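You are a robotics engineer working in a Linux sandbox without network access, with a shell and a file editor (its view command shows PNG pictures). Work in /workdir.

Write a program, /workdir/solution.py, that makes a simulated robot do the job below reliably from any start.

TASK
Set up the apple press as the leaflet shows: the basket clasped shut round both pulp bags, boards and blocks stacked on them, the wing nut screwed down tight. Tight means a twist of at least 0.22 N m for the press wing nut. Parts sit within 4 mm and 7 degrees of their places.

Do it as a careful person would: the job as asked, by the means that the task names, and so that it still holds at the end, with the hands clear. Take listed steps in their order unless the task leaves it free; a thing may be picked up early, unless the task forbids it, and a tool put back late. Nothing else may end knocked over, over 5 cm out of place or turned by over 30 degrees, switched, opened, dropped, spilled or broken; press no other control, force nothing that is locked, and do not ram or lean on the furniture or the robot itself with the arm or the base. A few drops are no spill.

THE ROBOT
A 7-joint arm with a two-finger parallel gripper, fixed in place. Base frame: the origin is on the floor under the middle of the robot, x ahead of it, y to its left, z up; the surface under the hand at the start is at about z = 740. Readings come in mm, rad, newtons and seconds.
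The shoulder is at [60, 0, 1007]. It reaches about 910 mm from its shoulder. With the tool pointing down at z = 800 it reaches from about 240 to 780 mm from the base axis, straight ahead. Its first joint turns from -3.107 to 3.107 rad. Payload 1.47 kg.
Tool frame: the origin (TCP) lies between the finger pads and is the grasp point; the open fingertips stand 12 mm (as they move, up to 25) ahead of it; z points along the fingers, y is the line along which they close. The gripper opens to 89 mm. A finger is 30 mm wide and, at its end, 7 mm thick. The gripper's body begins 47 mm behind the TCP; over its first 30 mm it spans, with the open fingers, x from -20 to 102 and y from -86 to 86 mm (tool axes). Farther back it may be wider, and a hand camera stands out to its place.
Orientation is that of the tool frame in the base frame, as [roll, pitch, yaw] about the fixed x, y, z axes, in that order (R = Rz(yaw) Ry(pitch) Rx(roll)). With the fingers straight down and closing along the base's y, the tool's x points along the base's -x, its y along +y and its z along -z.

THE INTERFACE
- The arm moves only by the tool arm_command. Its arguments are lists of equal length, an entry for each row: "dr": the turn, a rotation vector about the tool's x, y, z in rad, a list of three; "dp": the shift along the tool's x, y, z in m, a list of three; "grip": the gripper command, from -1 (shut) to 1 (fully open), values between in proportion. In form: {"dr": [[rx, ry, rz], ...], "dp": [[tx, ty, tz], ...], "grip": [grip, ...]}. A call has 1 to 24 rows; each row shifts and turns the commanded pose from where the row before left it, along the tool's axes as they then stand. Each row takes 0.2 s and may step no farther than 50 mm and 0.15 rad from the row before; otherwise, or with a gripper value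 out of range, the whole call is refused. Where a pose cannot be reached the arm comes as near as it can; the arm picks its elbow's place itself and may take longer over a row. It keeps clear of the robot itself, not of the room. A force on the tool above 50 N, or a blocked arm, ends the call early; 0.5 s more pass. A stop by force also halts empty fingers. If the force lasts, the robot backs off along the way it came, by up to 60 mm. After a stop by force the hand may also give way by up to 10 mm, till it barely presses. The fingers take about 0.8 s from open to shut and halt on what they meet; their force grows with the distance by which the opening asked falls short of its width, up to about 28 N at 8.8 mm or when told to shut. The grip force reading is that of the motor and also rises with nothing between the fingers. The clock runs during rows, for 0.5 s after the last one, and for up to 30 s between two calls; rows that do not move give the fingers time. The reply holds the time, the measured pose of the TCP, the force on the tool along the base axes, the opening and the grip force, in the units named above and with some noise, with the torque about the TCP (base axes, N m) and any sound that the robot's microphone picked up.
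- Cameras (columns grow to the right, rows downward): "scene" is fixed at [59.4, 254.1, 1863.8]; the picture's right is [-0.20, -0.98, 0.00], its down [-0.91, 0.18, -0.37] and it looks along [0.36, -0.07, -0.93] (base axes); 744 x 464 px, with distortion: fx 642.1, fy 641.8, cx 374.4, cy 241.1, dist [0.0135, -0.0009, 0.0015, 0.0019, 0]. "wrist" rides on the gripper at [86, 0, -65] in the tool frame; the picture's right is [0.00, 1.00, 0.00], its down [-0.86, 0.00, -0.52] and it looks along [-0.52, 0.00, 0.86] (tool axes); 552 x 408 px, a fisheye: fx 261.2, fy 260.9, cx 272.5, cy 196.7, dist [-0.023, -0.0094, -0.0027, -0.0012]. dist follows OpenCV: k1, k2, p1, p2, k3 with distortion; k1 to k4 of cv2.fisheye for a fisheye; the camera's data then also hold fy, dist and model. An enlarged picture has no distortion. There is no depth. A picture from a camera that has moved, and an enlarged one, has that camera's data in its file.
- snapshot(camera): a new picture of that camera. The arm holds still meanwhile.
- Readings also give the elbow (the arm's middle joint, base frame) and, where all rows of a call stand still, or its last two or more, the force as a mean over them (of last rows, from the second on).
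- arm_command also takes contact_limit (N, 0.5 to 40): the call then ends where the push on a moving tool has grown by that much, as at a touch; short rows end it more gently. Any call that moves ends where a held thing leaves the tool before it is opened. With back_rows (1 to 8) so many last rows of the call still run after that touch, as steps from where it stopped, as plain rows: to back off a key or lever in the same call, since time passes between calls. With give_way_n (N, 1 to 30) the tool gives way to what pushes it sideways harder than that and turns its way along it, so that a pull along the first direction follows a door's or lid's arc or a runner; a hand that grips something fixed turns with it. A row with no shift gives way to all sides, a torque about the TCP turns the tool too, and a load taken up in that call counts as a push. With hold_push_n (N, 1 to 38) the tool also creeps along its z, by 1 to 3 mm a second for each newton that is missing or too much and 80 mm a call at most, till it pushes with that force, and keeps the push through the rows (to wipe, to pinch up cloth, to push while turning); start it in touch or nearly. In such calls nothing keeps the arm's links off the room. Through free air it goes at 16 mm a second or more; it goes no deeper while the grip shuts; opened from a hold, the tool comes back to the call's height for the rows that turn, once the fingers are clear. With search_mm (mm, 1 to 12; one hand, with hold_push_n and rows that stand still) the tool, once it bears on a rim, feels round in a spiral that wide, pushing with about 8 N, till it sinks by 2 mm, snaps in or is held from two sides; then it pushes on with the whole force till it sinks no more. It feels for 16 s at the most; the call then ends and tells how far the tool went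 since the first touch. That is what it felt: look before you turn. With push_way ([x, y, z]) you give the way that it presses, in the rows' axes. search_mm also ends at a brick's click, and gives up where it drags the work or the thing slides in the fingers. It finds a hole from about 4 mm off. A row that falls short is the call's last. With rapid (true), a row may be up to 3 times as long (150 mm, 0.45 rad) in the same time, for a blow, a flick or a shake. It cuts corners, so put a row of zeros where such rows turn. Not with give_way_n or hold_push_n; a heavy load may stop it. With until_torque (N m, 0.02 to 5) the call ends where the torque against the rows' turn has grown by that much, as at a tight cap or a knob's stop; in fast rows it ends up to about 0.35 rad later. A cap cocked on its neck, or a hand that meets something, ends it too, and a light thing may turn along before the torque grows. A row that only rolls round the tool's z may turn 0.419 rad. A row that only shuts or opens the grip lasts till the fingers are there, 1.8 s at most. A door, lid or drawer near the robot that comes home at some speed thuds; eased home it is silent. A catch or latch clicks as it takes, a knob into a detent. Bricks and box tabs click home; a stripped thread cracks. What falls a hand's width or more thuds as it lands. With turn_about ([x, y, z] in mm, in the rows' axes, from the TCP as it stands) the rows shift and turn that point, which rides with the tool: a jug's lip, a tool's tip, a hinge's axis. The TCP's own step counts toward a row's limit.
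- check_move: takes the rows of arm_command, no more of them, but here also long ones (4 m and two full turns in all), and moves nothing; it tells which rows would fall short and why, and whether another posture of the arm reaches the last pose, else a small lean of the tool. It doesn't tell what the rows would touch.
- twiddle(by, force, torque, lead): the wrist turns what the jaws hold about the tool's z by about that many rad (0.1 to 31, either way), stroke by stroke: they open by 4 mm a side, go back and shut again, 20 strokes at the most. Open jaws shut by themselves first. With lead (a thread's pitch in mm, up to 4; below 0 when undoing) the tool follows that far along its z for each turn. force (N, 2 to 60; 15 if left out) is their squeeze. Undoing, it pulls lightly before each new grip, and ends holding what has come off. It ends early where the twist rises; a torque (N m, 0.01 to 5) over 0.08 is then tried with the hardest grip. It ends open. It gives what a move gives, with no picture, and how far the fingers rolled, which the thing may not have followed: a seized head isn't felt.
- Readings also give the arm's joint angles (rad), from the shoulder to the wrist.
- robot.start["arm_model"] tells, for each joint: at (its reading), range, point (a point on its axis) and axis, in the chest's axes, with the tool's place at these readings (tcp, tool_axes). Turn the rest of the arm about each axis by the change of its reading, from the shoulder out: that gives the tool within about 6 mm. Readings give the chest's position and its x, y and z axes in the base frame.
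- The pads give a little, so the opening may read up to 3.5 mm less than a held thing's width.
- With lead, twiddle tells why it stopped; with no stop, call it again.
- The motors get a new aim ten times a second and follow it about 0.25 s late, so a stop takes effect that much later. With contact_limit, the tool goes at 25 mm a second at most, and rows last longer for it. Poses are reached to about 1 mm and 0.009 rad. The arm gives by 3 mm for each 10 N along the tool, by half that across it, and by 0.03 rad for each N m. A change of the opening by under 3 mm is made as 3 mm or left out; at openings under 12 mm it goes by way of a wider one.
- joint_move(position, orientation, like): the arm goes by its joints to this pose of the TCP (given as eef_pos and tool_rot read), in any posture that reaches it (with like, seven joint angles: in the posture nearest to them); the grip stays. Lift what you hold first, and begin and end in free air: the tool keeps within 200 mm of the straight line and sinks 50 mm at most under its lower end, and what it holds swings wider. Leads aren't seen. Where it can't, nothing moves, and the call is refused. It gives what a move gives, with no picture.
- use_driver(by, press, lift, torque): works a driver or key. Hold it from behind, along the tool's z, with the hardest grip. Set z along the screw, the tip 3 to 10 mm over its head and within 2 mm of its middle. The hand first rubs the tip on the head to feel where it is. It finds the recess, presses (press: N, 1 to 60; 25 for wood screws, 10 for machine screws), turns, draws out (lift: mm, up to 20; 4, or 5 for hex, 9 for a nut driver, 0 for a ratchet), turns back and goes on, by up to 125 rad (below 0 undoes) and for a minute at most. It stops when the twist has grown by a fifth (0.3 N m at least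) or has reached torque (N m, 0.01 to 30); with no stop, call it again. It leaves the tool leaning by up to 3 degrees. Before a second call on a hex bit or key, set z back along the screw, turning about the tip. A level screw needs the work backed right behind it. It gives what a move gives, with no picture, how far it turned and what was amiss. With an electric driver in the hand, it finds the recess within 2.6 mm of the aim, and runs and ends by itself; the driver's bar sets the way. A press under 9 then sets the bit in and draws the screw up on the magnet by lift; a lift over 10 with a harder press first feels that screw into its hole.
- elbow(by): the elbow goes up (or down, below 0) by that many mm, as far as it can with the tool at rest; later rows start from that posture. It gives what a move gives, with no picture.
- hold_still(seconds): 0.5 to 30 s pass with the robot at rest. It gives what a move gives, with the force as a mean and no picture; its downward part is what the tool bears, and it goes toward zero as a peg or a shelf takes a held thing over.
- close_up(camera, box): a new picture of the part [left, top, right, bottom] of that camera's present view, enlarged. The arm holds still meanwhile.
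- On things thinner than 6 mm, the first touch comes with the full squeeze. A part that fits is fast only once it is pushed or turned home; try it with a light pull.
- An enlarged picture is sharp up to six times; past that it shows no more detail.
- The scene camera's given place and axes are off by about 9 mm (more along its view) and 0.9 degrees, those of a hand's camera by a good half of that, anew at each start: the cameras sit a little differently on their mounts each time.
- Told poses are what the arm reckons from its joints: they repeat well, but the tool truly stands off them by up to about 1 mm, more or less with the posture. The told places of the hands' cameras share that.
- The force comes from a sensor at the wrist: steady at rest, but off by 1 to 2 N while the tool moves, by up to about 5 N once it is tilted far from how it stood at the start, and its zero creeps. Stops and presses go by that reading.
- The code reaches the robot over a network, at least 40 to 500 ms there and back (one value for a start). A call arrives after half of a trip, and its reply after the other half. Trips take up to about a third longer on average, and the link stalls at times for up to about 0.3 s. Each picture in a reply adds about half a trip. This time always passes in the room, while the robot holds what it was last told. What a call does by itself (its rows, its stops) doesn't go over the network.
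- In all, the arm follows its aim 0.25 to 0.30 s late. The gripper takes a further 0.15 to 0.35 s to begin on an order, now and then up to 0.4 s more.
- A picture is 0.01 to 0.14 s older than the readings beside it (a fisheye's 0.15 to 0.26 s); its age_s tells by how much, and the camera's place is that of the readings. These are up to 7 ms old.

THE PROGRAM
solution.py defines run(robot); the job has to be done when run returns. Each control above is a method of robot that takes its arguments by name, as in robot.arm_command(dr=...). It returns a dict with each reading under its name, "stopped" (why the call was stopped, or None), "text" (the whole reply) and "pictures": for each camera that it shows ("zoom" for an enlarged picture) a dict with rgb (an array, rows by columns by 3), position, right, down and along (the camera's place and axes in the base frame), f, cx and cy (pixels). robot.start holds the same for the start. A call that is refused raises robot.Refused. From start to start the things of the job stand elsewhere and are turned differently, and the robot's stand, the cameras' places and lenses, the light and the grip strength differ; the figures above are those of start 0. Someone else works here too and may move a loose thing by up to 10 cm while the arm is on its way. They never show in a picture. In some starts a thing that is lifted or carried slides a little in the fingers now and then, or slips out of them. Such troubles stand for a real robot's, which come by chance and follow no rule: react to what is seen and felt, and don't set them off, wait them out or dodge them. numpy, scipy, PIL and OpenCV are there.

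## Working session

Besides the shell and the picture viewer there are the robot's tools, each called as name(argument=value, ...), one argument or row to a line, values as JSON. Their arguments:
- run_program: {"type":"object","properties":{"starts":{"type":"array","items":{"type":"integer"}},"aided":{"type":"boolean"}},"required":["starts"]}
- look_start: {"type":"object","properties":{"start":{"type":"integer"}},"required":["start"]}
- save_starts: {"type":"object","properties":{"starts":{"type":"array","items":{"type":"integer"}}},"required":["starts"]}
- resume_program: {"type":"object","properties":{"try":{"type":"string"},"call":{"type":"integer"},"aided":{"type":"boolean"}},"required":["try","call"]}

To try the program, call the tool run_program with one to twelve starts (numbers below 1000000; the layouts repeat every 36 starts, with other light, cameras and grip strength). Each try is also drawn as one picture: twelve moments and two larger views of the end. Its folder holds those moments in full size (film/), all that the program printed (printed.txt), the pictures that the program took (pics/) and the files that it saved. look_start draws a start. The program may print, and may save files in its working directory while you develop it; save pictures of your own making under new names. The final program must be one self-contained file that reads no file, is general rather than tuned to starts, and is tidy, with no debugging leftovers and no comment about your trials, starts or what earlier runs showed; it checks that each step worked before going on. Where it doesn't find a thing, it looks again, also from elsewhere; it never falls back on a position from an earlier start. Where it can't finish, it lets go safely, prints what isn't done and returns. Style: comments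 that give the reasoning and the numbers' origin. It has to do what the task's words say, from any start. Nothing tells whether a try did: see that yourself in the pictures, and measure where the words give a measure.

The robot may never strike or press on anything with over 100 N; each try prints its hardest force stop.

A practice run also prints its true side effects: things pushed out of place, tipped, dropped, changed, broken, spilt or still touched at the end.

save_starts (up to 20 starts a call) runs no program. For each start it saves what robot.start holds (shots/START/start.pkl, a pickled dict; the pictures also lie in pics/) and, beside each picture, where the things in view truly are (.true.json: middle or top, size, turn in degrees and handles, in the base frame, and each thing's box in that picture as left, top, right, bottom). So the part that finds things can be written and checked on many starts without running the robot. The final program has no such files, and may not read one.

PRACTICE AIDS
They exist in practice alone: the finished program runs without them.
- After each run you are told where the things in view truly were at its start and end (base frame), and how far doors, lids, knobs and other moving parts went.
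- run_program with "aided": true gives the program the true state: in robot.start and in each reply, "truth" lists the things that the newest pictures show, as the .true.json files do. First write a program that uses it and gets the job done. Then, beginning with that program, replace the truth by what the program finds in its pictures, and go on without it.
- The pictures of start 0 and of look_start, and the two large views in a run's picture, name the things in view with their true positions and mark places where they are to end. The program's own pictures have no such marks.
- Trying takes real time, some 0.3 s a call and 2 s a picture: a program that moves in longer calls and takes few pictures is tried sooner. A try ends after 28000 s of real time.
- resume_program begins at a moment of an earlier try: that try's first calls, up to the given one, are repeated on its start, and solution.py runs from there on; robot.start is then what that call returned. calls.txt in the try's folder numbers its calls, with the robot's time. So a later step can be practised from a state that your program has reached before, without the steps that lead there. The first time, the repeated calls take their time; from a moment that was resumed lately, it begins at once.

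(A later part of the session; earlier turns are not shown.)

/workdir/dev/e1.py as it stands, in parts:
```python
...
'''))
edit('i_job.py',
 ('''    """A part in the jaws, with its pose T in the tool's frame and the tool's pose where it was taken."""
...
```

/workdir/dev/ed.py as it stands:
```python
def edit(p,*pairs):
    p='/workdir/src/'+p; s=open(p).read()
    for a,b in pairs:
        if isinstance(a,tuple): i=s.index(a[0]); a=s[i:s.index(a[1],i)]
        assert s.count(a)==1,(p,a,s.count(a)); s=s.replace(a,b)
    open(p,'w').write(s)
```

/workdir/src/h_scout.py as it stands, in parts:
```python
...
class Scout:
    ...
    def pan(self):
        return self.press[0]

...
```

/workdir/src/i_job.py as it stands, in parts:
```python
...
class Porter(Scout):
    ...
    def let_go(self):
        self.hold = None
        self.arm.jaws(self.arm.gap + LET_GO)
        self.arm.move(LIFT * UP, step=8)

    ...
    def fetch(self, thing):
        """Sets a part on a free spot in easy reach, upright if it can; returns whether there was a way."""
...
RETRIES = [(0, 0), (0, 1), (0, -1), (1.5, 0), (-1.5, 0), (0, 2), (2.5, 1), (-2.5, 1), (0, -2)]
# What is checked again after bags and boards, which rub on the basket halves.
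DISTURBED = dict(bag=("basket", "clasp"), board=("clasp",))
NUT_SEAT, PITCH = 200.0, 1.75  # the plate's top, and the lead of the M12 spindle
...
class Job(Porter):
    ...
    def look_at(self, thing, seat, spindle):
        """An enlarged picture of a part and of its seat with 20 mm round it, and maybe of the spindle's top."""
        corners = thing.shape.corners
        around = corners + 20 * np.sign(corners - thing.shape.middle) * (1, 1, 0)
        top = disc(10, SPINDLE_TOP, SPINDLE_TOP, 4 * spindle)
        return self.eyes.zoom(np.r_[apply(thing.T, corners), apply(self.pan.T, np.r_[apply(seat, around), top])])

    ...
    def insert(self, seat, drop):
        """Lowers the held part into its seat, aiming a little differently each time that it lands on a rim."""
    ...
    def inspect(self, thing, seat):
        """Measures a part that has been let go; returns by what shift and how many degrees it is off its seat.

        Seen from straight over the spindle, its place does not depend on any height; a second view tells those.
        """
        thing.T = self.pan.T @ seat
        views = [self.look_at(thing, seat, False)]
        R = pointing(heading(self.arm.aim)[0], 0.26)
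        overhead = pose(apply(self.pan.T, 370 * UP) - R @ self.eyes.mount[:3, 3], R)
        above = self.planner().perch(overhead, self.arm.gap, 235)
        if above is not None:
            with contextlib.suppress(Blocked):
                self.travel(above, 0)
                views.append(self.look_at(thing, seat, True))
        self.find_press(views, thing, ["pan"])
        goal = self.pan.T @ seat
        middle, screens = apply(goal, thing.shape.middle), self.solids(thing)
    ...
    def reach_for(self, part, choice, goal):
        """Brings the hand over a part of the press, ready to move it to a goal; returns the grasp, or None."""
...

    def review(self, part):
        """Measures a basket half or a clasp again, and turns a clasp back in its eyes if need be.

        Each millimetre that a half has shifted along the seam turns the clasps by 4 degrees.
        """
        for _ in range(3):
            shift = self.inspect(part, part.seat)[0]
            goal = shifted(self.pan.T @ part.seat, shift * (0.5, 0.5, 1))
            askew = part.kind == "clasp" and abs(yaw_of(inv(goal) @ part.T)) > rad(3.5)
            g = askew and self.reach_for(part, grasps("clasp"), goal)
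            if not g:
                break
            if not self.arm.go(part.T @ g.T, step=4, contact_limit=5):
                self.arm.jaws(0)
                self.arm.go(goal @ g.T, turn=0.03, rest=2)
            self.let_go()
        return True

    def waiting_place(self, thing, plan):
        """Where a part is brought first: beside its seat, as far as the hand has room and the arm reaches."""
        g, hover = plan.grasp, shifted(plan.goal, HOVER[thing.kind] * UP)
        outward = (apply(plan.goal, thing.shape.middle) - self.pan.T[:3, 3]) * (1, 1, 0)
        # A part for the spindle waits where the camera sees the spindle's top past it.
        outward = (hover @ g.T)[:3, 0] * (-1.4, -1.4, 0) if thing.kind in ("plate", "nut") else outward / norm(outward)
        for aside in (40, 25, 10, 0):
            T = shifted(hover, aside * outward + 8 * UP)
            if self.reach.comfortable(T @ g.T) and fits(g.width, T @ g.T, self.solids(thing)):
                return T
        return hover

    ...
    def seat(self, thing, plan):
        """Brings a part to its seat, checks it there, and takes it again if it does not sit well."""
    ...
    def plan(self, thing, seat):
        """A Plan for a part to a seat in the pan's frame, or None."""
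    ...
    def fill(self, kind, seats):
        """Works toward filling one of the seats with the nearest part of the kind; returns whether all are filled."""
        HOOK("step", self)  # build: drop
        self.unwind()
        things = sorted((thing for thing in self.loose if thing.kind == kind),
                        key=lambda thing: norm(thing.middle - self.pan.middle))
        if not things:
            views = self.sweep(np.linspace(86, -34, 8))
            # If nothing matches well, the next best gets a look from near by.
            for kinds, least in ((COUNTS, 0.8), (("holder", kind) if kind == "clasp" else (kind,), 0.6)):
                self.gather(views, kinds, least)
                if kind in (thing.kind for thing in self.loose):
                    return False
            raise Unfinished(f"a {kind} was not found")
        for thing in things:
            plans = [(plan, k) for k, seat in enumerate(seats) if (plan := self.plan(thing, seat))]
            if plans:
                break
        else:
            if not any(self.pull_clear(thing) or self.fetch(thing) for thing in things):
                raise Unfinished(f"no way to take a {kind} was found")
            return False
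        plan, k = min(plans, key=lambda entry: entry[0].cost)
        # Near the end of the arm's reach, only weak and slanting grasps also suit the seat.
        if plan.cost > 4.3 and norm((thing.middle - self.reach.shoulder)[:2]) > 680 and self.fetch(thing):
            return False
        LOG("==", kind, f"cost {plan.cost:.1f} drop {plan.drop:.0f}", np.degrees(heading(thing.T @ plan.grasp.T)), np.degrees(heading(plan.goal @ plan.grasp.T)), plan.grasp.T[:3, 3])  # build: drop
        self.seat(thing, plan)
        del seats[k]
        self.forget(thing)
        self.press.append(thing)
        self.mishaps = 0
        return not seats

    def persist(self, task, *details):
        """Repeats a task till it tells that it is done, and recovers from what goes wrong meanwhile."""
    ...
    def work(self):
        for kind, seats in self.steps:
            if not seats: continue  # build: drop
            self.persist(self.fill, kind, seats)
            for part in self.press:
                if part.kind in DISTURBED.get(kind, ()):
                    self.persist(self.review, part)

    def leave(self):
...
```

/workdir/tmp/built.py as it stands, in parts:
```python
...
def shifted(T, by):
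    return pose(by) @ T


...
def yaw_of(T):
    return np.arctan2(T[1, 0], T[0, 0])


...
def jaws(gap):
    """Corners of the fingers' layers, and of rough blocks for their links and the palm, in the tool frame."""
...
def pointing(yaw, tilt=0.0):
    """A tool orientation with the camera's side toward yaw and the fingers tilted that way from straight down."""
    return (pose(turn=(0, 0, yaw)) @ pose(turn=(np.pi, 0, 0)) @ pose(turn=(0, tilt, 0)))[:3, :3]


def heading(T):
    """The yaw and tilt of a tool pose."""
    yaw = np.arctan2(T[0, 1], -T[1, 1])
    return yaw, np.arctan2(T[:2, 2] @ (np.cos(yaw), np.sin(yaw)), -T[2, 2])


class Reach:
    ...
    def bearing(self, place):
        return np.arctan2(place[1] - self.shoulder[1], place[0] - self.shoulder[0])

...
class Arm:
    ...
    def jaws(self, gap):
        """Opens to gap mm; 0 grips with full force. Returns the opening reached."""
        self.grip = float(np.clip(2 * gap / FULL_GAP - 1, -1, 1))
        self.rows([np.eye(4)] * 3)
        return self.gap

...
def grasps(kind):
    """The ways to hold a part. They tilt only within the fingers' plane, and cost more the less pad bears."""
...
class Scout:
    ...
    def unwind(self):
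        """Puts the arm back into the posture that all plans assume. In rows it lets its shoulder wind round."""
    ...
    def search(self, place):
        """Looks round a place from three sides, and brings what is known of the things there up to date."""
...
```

View /workdir/tmp/a.png

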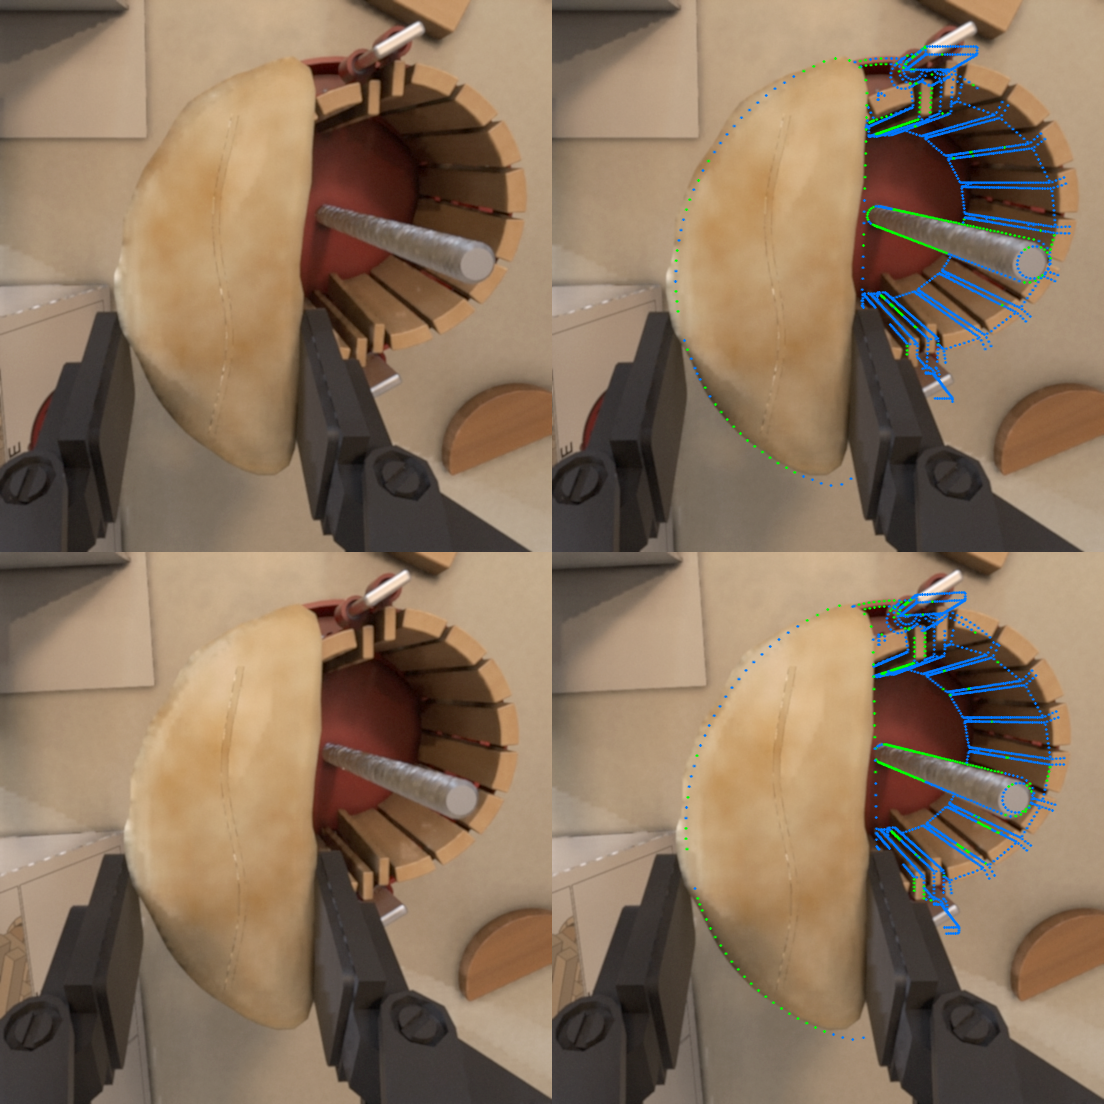

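```bash
cd /workdir && cat > dev/t49.py <<'EOF'
"""in-hand error at the first lowering, by tilt"""
import re,glob,sys,numpy as np,collections
num=lambda s:[float(x) for x in re.findall(r'-?\d+\.?\d*(?:e-?\d+)?',s)]
kind=sys.argv[1]; D=collections.defaultdict(list)
for f in sorted(sum([glob.glob(f'/workdir/runs/{p}*/log.txt') for p in sys.argv[2:]],[])):
    on=False
    for l in open(f):
        if l.startswith('=='):
            on=l.startswith('== '+kind); err=None
            if on: v=[num(x) for x in re.findall(r'\[([^\]]*)\]',l)]; tilt=v[1][1]; cost=num(l)[0]
        if on and f' err {kind}' in l and ' pan ' in l: 
            v=re.findall(r'\[([^\]]*)\]',l); e=np.array(num(v[0]))-num(v[1]); m=re.search(r'y(\S+) lean (\S+)/(\S+)',l); err=[*e,float(m[1]),abs(float(m[2])-float(m[3]))]
        if on and l.startswith('  lowered') and err: D[round(tilt)].append([cost,np.hypot(*err[:2]),abs(err[2]),abs(err[3]),err[4],num(l)[2]>3.5]); on=False
for t in sorted(D):
    a=np.array(D[t]); print(t,len(a),'cost,xy,z,yaw,lean,rim mean',a.mean(0).round(1),'max',a.max(0).round(1),'mincost',a[:,0].min())
EOF
python dev/t49.py bag 03 04; python dev/t49.py board 03 04;  python dev/t49.py block 03 04; python dev/t49.py basket 03 04
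```

```text
-22 1 cost,xy,z,yaw,lean,rim mean [3.9 4.1 0.9 1.  0.7 0. ] max [3.9 4.1 0.9 1.  0.7 0. ] mincost 3.9
-8 1 cost,xy,z,yaw,lean,rim mean [3.1 2.9 0.6 0.2 0.3 0. ] max [3.1 2.9 0.6 0.2 0.3 0. ] mincost 3.1
0 3 cost,xy,z,yaw,lean,rim mean [3.  1.3 1.  0.8 1.  0. ] max [3.  1.6 1.9 1.4 2.3 0. ] mincost 3.0
8 83 cost,xy,z,yaw,lean,rim mean [2.5 1.6 0.7 0.7 0.5 0. ] max [2.6 3.1 2.2 1.8 1.4 0. ] mincost 2.4
15 5 cost,xy,z,yaw,lean,rim mean [3.  1.2 0.9 0.6 0.5 0. ] max [4.1 1.6 1.3 1.3 0.7 0. ] mincost 2.7
22 6 cost,xy,z,yaw,lean,rim mean [3.2 2.5 1.7 1.3 2.2 0.3] max [3.5 4.  4.5 3.8 4.8 1. ] mincost 3.0
30 7 cost,xy,z,yaw,lean,rim mean [3.5 2.  1.2 1.3 2.5 0.1] max [ 4.1  3.6  3.4  5.4 13.1  1. ] mincost 3.2
38 4 cost,xy,z,yaw,lean,rim mean [4.6 1.7 0.1 0.5 1.4 0.2] max [5.3 2.  0.2 1.  3.3 1. ] mincost 4.3
45 1 cost,xy,z,yaw,lean,rim mean [4.6 1.8 1.  0.1 0.5 0. ] max [4.6 1.8 1.  0.1 0.5 0. ] mincost 4.6
-15 1 cost,xy,z,yaw,lean,rim mean [1.6 0.7 0.7 2.2 0.6 1. ] max [1.6 0.7 0.7 2.2 0.6 1. ] mincost 1.6
-8 29 cost,xy,z,yaw,lean,rim mean [1.  1.3 0.6 1.2 0.4 0.2] max [1.6 5.9 1.4 8.2 2.4 1. ] mincost 0.7
8 68 cost,xy,z,yaw,lean,rim mean [0.9 0.8 0.6 0.4 0.5 0.2] max [1.7 1.6 2.  1.5 3.7 1. ] mincost 0.6
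15 16 cost,xy,z,yaw,lean,rim mean [0.8 0.6 0.3 0.3 0.4 0. ] max [1.3 1.3 1.1 0.7 0.9 0. ] mincost 0.7
-8 6 cost,xy,z,yaw,lean,rim mean [1.4 1.3 0.8 0.3 0.4 0.2] max [2.  3.6 2.6 0.7 1.3 1. ] mincost 1.2
0 186 cost,xy,z,yaw,lean,rim mean [1.2 1.1 0.9 0.2 0.5 0. ] max [ 2.5  4.7  5.   1.1 11.7  1. ] mincost 1.1
8 4 cost,xy,z,yaw,lean,rim mean [1.4 1.  1.  0.1 0.6 0. ] max [2.1 1.3 1.1 0.2 1.  0. ] mincost 1.1
15 4 cost,xy,z,yaw,lean,rim mean [1.6 0.9 0.6 0.3 0.5 0. ] max [1.7 1.6 1.3 0.5 0.8 0. ] mincost 1.6
22 4 cost,xy,z,yaw,lean,rim mean [2.1 1.1 0.5 0.4 0.6 0. ] max [3.1 1.4 0.8 0.6 0.9 0. ] mincost 1.7
-22 4 cost,xy,z,yaw,lean,rim mean [0.9 0.5 0.5 0.4 1.1 0.2] max [0.9 0.9 0.9 0.4 1.7 1. ] mincost 0.9
-15 3 cost,xy,z,yaw,lean,rim mean [0.6 0.5 0.3 0.6 1.5 0.3] max [0.9 0.5 0.5 1.3 1.9 1. ] mincost 0.4
15 13 cost,xy,z,yaw,lean,rim mean [0.2 0.6 0.5 0.2 0.6 0.2] max [0.4 1.4 1.1 0.6 0.8 1. ] mincost 0.1
22 85 cost,xy,z,yaw,lean,rim mean [0.3 0.7 0.6 0.3 0.7 0.1] max [0.5 1.5 2.  1.1 1.4 1. ] mincost 0.3
30 8 cost,xy,z,yaw,lean,rim mean [0.8 1.3 0.5 1.1 1.  0.1] max [1.  3.9 1.3 7.  1.6 1. ] mincost 0.5
```

```bash
cd /workdir && python - <<'EOF'
import sys; sys.path.insert(0,'dev')
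from ed import edit
edit('i_job.py',
('''        views = [self.look_at(thing, seat, False)]
        R = pointing(heading(self.arm.aim)[0], 0.26)
''','''        near = norm(self.arm.T[:2, 3] - self.pan.T[:2, 3]) < 250
        views = [self.look_at(thing, seat, False)] if near else []
        R = pointing(heading(self.arm.aim)[0] if near else self.reach.bearing(self.pan.middle), 0.26)
'''),
(('    def review(self, part):','    def waiting_place('),
'''    def square_up(self, part):
        """Measures a basket half or a clasp again, and turns a clasp back in its eyes if need be.

        Each millimetre that a half has shifted along the seam turns the clasps by 4 degrees.
        """
        for _ in range(3):
            shift = self.inspect(part, part.seat)[0]
            goal = shifted(self.pan.T @ part.seat, shift * (0.5, 0.5, 1))
            askew = part.kind == "clasp" and abs(yaw_of(inv(goal) @ part.T)) > rad(3.5)
            g = askew and self.reach_for(part, grasps("clasp"), goal)
            if not g:
                break
            if not self.arm.go(part.T @ g.T, step=4, contact_limit=5):
                self.arm.jaws(0)
                self.arm.go(goal @ g.T, turn=0.03, rest=2)
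            self.let_go()

    def review(self, kind):
        """Checks the parts that putting in one of this kind may have disturbed."""
        for part in self.press:
            if part.kind in DISTURBED.get(kind, ()):
                self.square_up(part)
        return True

'''),
('''        self.unwind()
        things = sorted(''','''        self.unwind()
        if self.mishaps:
            self.review(kind)
        things = sorted('''),
('''        # Near the end of the arm's reach, only weak and slanting grasps also suit the seat.
        if plan.cost > 4.3 and norm((thing.middle - self.reach.shoulder)[:2]) > 680 and self.fetch(thing):
''','''        # Near the end of the arm's reach, only weak and slanting grasps also suit the seat. From a slant
        # of 22 degrees, which costs 3, the camera sees only the top of a bag and cannot tell how it leans.
        awkward = plan.cost > (2.9 if kind == "bag" else 4.3) - self.mishaps
        if awkward and norm((thing.middle - self.reach.shoulder)[:2]) > 680 and self.fetch(thing):
'''),
('''            for part in self.press:
                if part.kind in DISTURBED.get(kind, ()):
                    self.persist(self.review, part)
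''','''            self.persist(self.review, kind)
'''),
('''DISTURBED = dict(bag=("basket", "clasp"), board=("clasp",))''','''DISTURBED = dict(bag=("basket", "clasp"), board=("basket", "clasp"))'''),
('''# What is checked again after bags and boards, which rub on the basket halves.
''','''# What is checked again after bags and boards, or after a mishap with one, since they rub on the basket halves.
'''))
EOF
grep -n "DISTURBED" src/*.py; grep -v "^    [0-9]" runs/049_start116/log.txt | awk '/^== board/{n++} n==1' | cut -c1-170 | head -50
```

```text
src/i_job.py:261:DISTURBED = dict(bag=("basket", "clasp"), board=("basket", "clasp"))
src/i_job.py:420:            if part.kind in DISTURBED.get(kind, ()):
== board cost 0.9 drop 3 [25. -8.] [-90.5  -8. ] [-28.3  30.   29.3]
  press [560.1  98.  737.9] [-0.1 -0.8 -1.   0. ] 0.39 n387
sight board [413.4 256.4 745.4] [ 0.4 -0.7  0. ] 0.97 0.69
    #141 err board [ 0.4  0.3 -1.1] y-0.0 lean 0.0/0
sight board [411.6 254.4 745.4] [-1.8 -2.   0. ] 0.99 0.75
    #142 err board [-1.4 -1.6 -1.1] y-0.2 lean 0.0/0
  resting [ 1.2  0.3 -0.7] [ 0.  -0.  -0.3] 0.65
    #143 err board [-1.1 -1.5 -1.2] y-0.6 lean 0.3/0
  press [560.1  99.9 738.9] [-0.1  1.1 -0.   0. ] 0.52 n219
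  held [-0.3 -0.2  0.6 -0.2 -0.1 -0.1] 0.71 n217
  press [560.   99.8 738.2] [-0.2  1.  -0.7 -0.2] 0.50 n1399
    #145 err board [-0.6  1.4 -1.8] y0.5 lean 0.5/0 pan [ 0.  -0.2 -1.8] y-0.2 lean 0.0/0
  held [ 0.8 -0.  -0.7  0.1  0.2 -0.1] 0.71 n281
  press [560.   99.3 739.4] [ 0.  -0.5  0.4 -0.1] 0.54 n1203
    #146 err board [-0.1 -0.  -1.2] y0.6 lean 0.2/0 pan [ 0.  -0.7 -0.6] y-0.1 lean 0.0/0
  lowered [ 0.1 -0.4  5.6] drop 0 True
  held [ 0.1  0.  -0.1  0.1  0.1  0. ] 0.72 n281
  press [560.1  99.3 739.3] [ 0.1 -0.1  0.3 -0.1] 0.55 n1123
    #147 err board [ 0.2  0.1 -1.3] y0.5 lean 0.3/1 pan [ 0.1 -0.7 -0.7] y-0.1 lean 0.0/0
  lowered [-0.3  0.3  4. ] drop 0 True
  held [ 0.2 -0.   0.2  0.2 -2.1  0.2] 0.72 n287
  press [559.9  99.4 739.4] [-0.2  0.2  0.4 -0.1] 0.54 n1205
    #148 err board [-0.6 -0.1 -0.4] y0.2 lean 2.1/3 pan [-0.1 -0.6 -0.6] y-0.1 lean 0.0/0
  lowered [-0.4 -0.2  5.9] drop 0 True
  held [-0.3  0.2  0.2  0.1  0.3  0.2] 0.74 n284
  press [559.9  99.  739.3] [-0.  -0.4  0.3 -0. ] 0.55 n1099
    #149 err board [-0.  -0.4 -1.1] y0.5 lean 0.6/0 pan [-0.1 -1.  -0.7] y-0.1 lean 0.0/0
  lowered [ 0.6 -0.3  5.7] drop 0 True
  held [ 0.  -0.  -0.1  0.1  0.4 -0. ] 0.73 n268
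  press [560.1  99.3 739.1] [ 0.2  0.3  0.1 -0.1] 0.55 n1273
    #150 err board [ 0.1  0.1 -0.9] y0.0 lean 0.5/0 pan [ 0.1 -0.7 -0.9] y-0.1 lean 0.0/0
  held [ 0.1  0.  -0.   0.1 -0.   0.1] 0.69 n281
  press [560.   99.3 739. ] [-0.1 -0.   0.1 -0.1] 0.55 n1240
    #151 err board [-0.1 -0.1 -1.1] y-0.1 lean 0.1/0 pan [-0.  -0.7 -1. ] y-0.1 lean 0.0/0
  lowered [-0.1 -0.2  5.5] drop 0 True
  held [-0.1  0.  -0.7 -0.   3.   0.2] 0.72 n273
  press [559.9  99.1 739.4] [-0.1 -0.2  0.4 -0. ] 0.57 n1078
    #152 err board [-0.6 -0.1 -0.6] y0.3 lean 2.9/3 pan [-0.1 -0.9 -0.6] y-0.1 lean 0.0/0
  held [-0.3  0.2  0.3 -0.  -0.1  0.3] 0.72 n275
  press [559.9  99.  739.3] [-0.  -0.1  0.3 -0.1] 0.55 n1066
    #153 err board [-0.  -0.1 -0.9] y0.1 lean 0.7/1 pan [-0.1 -1.  -0.7] y-0.1 lean 0.0/0
  lowered [-0.1  0.2  0.2] drop 0 True
  press [559.5  98.1 739.3] [-0.4 -0.9  0.4  0. ] 0.65 n1189
  seated [-1.7  0.2  0.3 -0.5  1.  -1. ] 0.68 n658
    #155 err board [ 0.2 -1.  -0.4] y-0.4 lean 1.1/0 pan [-0.5 -1.9 -0.7] y-0.0 lean 0.0/0
checkpoint 516
```

```bash
cd /workdir && sed -i 's/board=("basket", "clasp"))/board=("clasp",))/' src/i_job.py && echo "049_start116 307" > dev/resume.txt
```

```text
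(no output)
```

resume_program(
  try="049_start116",
  call=307,
  aided=true,
)

```text
start 116: the program ran to its end; ended at 2016 s after 539 calls; force stops 0; side effects: none; picture: runs/050_start116/film.png
truly, at the start (base frame, mm): press pan middle [551.0, 100.0, 847.0], turned -90.0 degrees; basket half middle [318.0, 104.0, 787.0], turned 160.0 degrees; steel clasp middle [570.0, -311.0, 769.0], turned -83.0 degrees; apple pulp bag middle [425.0, 658.0, 784.0], turned 10.0 degrees; half-moon board middle [413.0, 256.0, 747.0], turned -155.0 degrees; basket half middle [629.0, 345.0, 787.0], turned -95.0 degrees; steel clasp middle [576.0, -361.0, 769.0], turned -83.0 degrees; apple pulp bag middle [562.0, 590.0, 784.0], turned -21.0 degrees; half-moon board middle [402.0, 488.0, 747.0], turned 166.0 degrees; press block middle [508.0, -43.0, 750.0], turned -26.0 degrees; press block middle [495.0, -285.0, 750.0], turned 58.0 degrees; press block middle [609.0, -108.0, 750.0], turned -32.0 degrees; press block middle [470.0, -138.0, 750.0], turned 69.0 degrees; thrust plate middle [381.0, -74.0, 748.0], turned -69.0 degrees; press wing nut middle [416.0, -359.0, 752.0], turned 92.0 degrees; clasp holder middle [573.0, -335.0, 752.0], turned -83.0 degrees
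truly, at the end (base frame, mm): press pan middle [551.0, 100.0, 847.0], turned -90.0 degrees; basket half middle [592.0, 100.0, 829.0], turned -90.0 degrees; steel clasp middle [560.0, 29.0, 863.0], turned -90.0 degrees; apple pulp bag middle [591.0, 100.0, 826.0], turned -91.0 degrees; half-moon board middle [530.0, 101.0, 877.0], turned 89.0 degrees; basket half middle [528.0, 101.0, 829.0], turned 90.0 degrees; steel clasp middle [560.0, 173.0, 863.0], turned 90.0 degrees; apple pulp bag middle [532.0, 100.0, 826.0], turned 90.0 degrees; half-moon board middle [592.0, 100.0, 877.0], turned -90.0 degrees; press block middle [560.0, 121.0, 894.0], turned 1.0 degrees; press block middle [540.0, 101.0, 914.0], turned -90.0 degrees; press block middle [560.0, 79.0, 894.0], turned 0.0 degrees; press block middle [582.0, 98.0, 914.0], turned 89.0 degrees; thrust plate middle [560.0, 100.0, 932.0], turned -162.0 degrees; press wing nut middle [560.0, 100.0, 952.0], turned 107.0 degrees
FINAL half(0,1,0,0d) clasp(-1,0,0,0d) bag(0,1,0,-1d) board(1,0,0,-1d) half(1,1,0,0d) clasp(1,0,0,0d) bag(0,-2,0,0d) board(0,2,0,0d) block(0,0,0,1d) block(1,-1,0,0d) block(0,0,0,0d) block(2,1,0,-1d) plate(0,0,0,0d) nut(0,0,0,0d)
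```

```bash
cd /workdir && : > dev/resume.txt; python dev/ev.py 050_start116 | cut -c1-700; grep -v "^    [0-9]" runs/050_start116/log.txt | head -40 | cut -c1-170
```

```text
050_start116 (-1,0,-1,0d s0.6) (1,-10,4,0d s0.5) (-1,1,0,-3d s0.3) (-1,-3,0,29d s0.4) nudge-clasp (0,-2,-2,6d s0.6) nudge-clasp (0,-1,-1,0d s0.5) 
FETCH bag (-2,-2,1,0d s0.6) (1,-4,4,0d s0.6) (2,-2,-1,10d s0.6) (-1,-2,-1,2d s0.6) |bag hh (-1,0,-2,0d s0.6) 
FETCH bag |bag hh (2,-5,0,0d s0.6) nudge-bag (2,-2,0,-1d s0.6) nudge-bag (3,-2,-1,-2d s0.6) nudge-bag (4,-3,1,-1d s0.6) nudge-bag (3,0,0,-2d s0.6) (0,0,0,0d s0.5) (2,-1,0,0d s0.5) (0,1,0,4d s0.6) nudge-clasp (0,0,0,0d s0.6) (1,-1,0,5d s0.4) nudge-clasp (0,0,3,-1d s0.5) |board hh (0,2,0,-1d s0.6) |board hh (0,-1,0,1d s0.6) (0,1,0,0d s0.5) (0,0,0,0d s0.5) 
|block hh (-2,0,0,0d s0.8) hh (-1,0,0,1d s0.8) |block hh (-1,0,0,0d s0.8) |block hh (0,2,-1,0d s0.7) hh (0,0,-1,0d s0.6) |block hh (1,0,0,0d s0.7) 
|plate hh (0,1,-1,0d s0.7) |nut hh sssssssssss 0.12 0.13 0.15 0.15 0.18 0.17 0.17 0.2 0.22 0.3 0.23 0.28 0.33 0.37 0.41 (0,1,0,2d s0.7)
checkpoint 307
  press [559.6  98.9 739.5] [-0.   0.1  0.6 -0.2] 0.60 n1870
  seated [-1.3 -0.5 -0.9  0.1  0.1  0.1] 0.56 n1489
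    #1 err basket [-1.4 -0.7 -1.4] y-0.1 lean 0.1/0 pan [-0.4 -1.1 -0.5] y-0.2 lean 0.0/0
  press [559.4  99.2 738.9] [-0.2  0.3 -0.  -0. ] 0.67 n1526
  wide 0.15 0.53 [ 1.1 -9.7  4.4 -0.   0.  -0. ]
  seated [ 1.1 -9.7  4.4 -2.4  2.  -0.1] 0.53 n1217
    #3 err basket [ 0.2 -1.5 -0.7] y-0.2 lean 3.1/3 pan [-0.6 -0.8 -1.1] y-0.1 lean 0.0/0
  press [559.5  98.9 739. ] [ 0.1 -0.3  0.1  0.1] 0.65 n1041
  wide 0.26 0.27 [-0.8  1.6  1.7 -0.   0.  -0.1]
  seated [-0.6  1.2 -0.1 -1.6  0.4 -3.3] 0.26 n690
    #5 err clasp [-2.1  4.1 -7.5] y-32.3 lean 1.7/4 pan [-0.5 -1.1 -1. ] y0.0 lean 0.0/0
  press [559.4  99.2 739.2] [-0.1  0.4  0.3 -0. ] 0.74 n1152
  wide 0.13 0.44 [-0.8 -3.1 -0.   0.1 -0.1  0.5]
  seated [-0.8 -3.1 -0.   3.5 -3.4 28.6] 0.44 n449
    #7 err clasp [-1.3  0.1 -1.2] y-1.2 lean 4.9/3 pan [-0.6 -0.8 -0.8] y-0.0 lean 0.0/0
  nudge clasp [-0.6 -0.2 -0.1] [-61.4  19.5] 20
  press [559.6  98.3 739.8] [ 0.2 -0.9  0.8  0. ] 0.63 n1383
  seated [-0.1 -1.7 -1.8 -0.9 -1.4  5.9] 0.55 n539
    #9 err clasp [-0.5 -0.4 -2.5] y-1.0 lean 1.7/2 pan [-0.4 -1.7 -0.2] y0.0 lean 0.0/0
  nudge clasp [-0.6  1.2 -0. ] [-84.  23.] 20
  press [559.6  98.5 739.7] [ 0.   0.2  0.8 -0.1] 0.64 n1386
  seated [-0.5 -1.3 -1.4 -0.7 -2.  -0.1] 0.54 n558
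    #11 err clasp [ 0.2 -0.8 -2.1] y-1.2 lean 2.1/3 pan [-0.4 -1.5 -0.3] y-0.1 lean 0.0/0
== fetch bag [525. 400.] cost 0.6 [0. 0. 0.] [ 9.8 22. ]
  press [563.9  92.2 740.1] [ 4.3 -6.3  1.2 -0. ] 0.54 n106
sight bag [427.5 656.9 784.2] [-0.  -0.3  0. ] 0.94 0.76
    #12 err bag [ 1.6 -1.8 -1.1] y0.2 lean 0.0/0
sight bag [427.  656.8 784.2] [-0.5 -0.1  0. ] 0.65 0.52
    #13 err bag [ 1.1 -1.9 -1.1] y0.4 lean 0.0/0
  resting [ 0.2 -2.1 -0.3] [ 0.1 -0.3  2.6] 0.53
    #14 err bag [-0.4 -3.2 -1. ] y1.9 lean 0.2/0
  press [560.2  96.8 739.6] [ 0.6 -1.7  0.6 -0. ] 0.39 n566
  found bag [527.3 402.7 784.2] -2 lean 0 [92.7 50.2] 1.28
checkpoint 363
  press [560.7  99.3 739.7] [1.1 0.8 0.7 0. ] 0.73 n693
  seated [-1.9 -1.6  1.2  0.1 -0.6  0. ] 0.56 n613
    #18 err basket [-0.9 -1.3  0.8] y-0.0 lean 0.6/0 pan [ 0.7 -0.7 -0.3] y-0.0 lean 0.0/0
  press [560.5  99.2 740.1] [-0.2 -0.1  1.1  0.1] 0.73 n1755
  seated [ 0.8 -3.9  3.6 -2.9  0.5 -0.1] 0.59 n1276
```

```bash
cd /workdir && python - <<'EOF'
import sys; sys.path.insert(0,'dev')
from ed import edit
edit('i_job.py',
(('    def square_up(self, part):','    def review(self, kind):'),
'''    def square_up(self, part):
        """Measures a basket half or a clasp again, and eases it back into its seat if need be."""
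        for _ in range(3):
            shift, goal = self.inspect(part, part.seat)[0], self.pan.T @ part.seat
            # A half has 2.2 mm of play along the seam, and each millimetre of it turns the clasps by 4 degrees.
            if part.kind == "clasp":
                goal, amiss = shifted(goal, shift * (0.5, 0.5, 1)), abs(yaw_of(inv(goal) @ part.T)) > rad(3.5)
            else:
                amiss = norm(shift) > 3.5
            g = amiss and self.reach_for(part, grasps(part.kind), goal)
            if not g:
                break
            if not self.arm.go(part.T @ g.T, step=4, contact_limit=5):
                self.arm.jaws(0)
                self.arm.go(goal @ g.T, step=2, turn=0.03, rest=2, contact_limit=10)
            self.let_go()

'''))
EOF
echo "049_start116 307" > dev/resume.txt
```

```text
(no output)
```

resume_program(
  try="049_start116",
  call=307,
  aided=true,
)

```text
start 116: the program ran to its end; ended at 1951 s after 524 calls; force stops 0; side effects: none; picture: runs/051_start116/film.png
truly, at the start (base frame, mm): press pan middle [551.0, 100.0, 847.0], turned -90.0 degrees; basket half middle [318.0, 104.0, 787.0], turned 160.0 degrees; steel clasp middle [570.0, -311.0, 769.0], turned -83.0 degrees; apple pulp bag middle [425.0, 658.0, 784.0], turned 10.0 degrees; half-moon board middle [413.0, 256.0, 747.0], turned -155.0 degrees; basket half middle [629.0, 345.0, 787.0], turned -95.0 degrees; steel clasp middle [576.0, -361.0, 769.0], turned -83.0 degrees; apple pulp bag middle [562.0, 590.0, 784.0], turned -21.0 degrees; half-moon board middle [402.0, 488.0, 747.0], turned 166.0 degrees; press block middle [508.0, -43.0, 750.0], turned -26.0 degrees; press block middle [495.0, -285.0, 750.0], turned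 58.0 degrees; press block middle [609.0, -108.0, 750.0], turned -32.0 degrees; press block middle [470.0, -138.0, 750.0], turned 69.0 degrees; thrust plate middle [381.0, -74.0, 748.0], turned -69.0 degrees; press wing nut middle [416.0, -359.0, 752.0], turned 92.0 degrees; clasp holder middle [573.0, -335.0, 752.0], turned -83.0 degrees
truly, at the end (base frame, mm): press pan middle [551.0, 100.0, 847.0], turned -90.0 degrees; basket half middle [592.0, 99.0, 829.0], turned -90.0 degrees; steel clasp middle [559.0, 28.0, 863.0], turned -89.0 degrees; apple pulp bag middle [590.0, 98.0, 826.0], turned -89.0 degrees; half-moon board middle [527.0, 99.0, 877.0], turned 90.0 degrees; basket half middle [527.0, 99.0, 829.0], turned 90.0 degrees; steel clasp middle [559.0, 171.0, 863.0], turned 90.0 degrees; half-moon board middle [591.0, 100.0, 877.0], turned -91.0 degrees; press block middle [560.0, 120.0, 894.0], turned -1.0 degrees; press block middle [539.0, 100.0, 914.0], turned -90.0 degrees; press block middle [561.0, 80.0, 894.0], turned 1.0 degrees; press block middle [582.0, 98.0, 914.0], turned 90.0 degrees; thrust plate middle [560.0, 100.0, 932.0], turned -163.0 degrees; press wing nut middle [560.0, 100.0, 952.0], turned 108.0 degrees
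FINAL half(1,1,0,0d) clasp(0,-1,0,1d) bag(2,0,0,1d) board(-1,2,0,0d) half(-1,2,0,0d) clasp(-1,1,0,0d) bag(-2,-2,0,-2d) board(0,0,0,-1d) block(-1,0,0,-1d) block(0,0,0,0d) block(-1,1,0,1d) block(2,1,0,0d) plate(0,0,0,0d) nut(0,0,0,0d)
Not done: a bag sits 4.3 mm and 2 degrees off its place
```

```bash
cd /workdir && : > dev/resume.txt && OMP_NUM_THREADS=1 python dev/ev.py 051_start116 | tail -80
```

```text
051_start116 (-1,0,-1,0d s0.6) (1,-10,4,0d s0.5) nudge-basket (0,0,0,1d s0.6) (1,0,0,-7d s0.6) nudge-clasp (0,0,0,0d s0.5) (-1,-1,-1,-1d s0.4) 
FETCH bag (-1,0,1,1d s0.6) (0,-1,1,1d s0.5) (0,0,0,0d s0.6) (-2,-1,-1,-2d s0.6) |bag hh (-2,0,-1,1d s0.6) 
FETCH bag |bag hh (4,-3,1,-2d s0.6) nudge-bag (2,-2,0,-2d s0.7) nudge-bag (4,-2,2,-2d s0.7) nudge-bag (4,-2,2,-2d s0.7) nudge-bag (4,-2,1,-2d s0.7) (-1,-1,-1,0d s0.5) (0,-1,0,0d s0.5) (0,0,0,1d s0.6) (0,-2,0,1d s0.4) |board hh (0,2,0,0d s0.7) |board hh (1,2,1,-1d s0.7) (0,1,1,1d s0.5) (-1,-1,-1,0d s0.6) 
|block hh (-3,0,1,0d s0.8) hh RIM4 h (-2,0,0,0d s0.8) |block h H(4,9,-11d s0.76) h (-2,-1,0,0d s0.8) h (0,1,0,1d s0.7) |block hh (1,0,-1,0d s0.7) |block h H(6,6,-10d s0.68) h (0,-1,0,0d s0.6) 
|plate hh (0,1,-1,0d s0.7) |nut hh sssssssssss 0.08 0.1 0.1 0.1 0.1 0.14 0.15 0.15 0.19 0.19 0.19 0.16 0.26 0.2 0.23 0.38 0.36 (0,1,-1,1d s0.7)
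```

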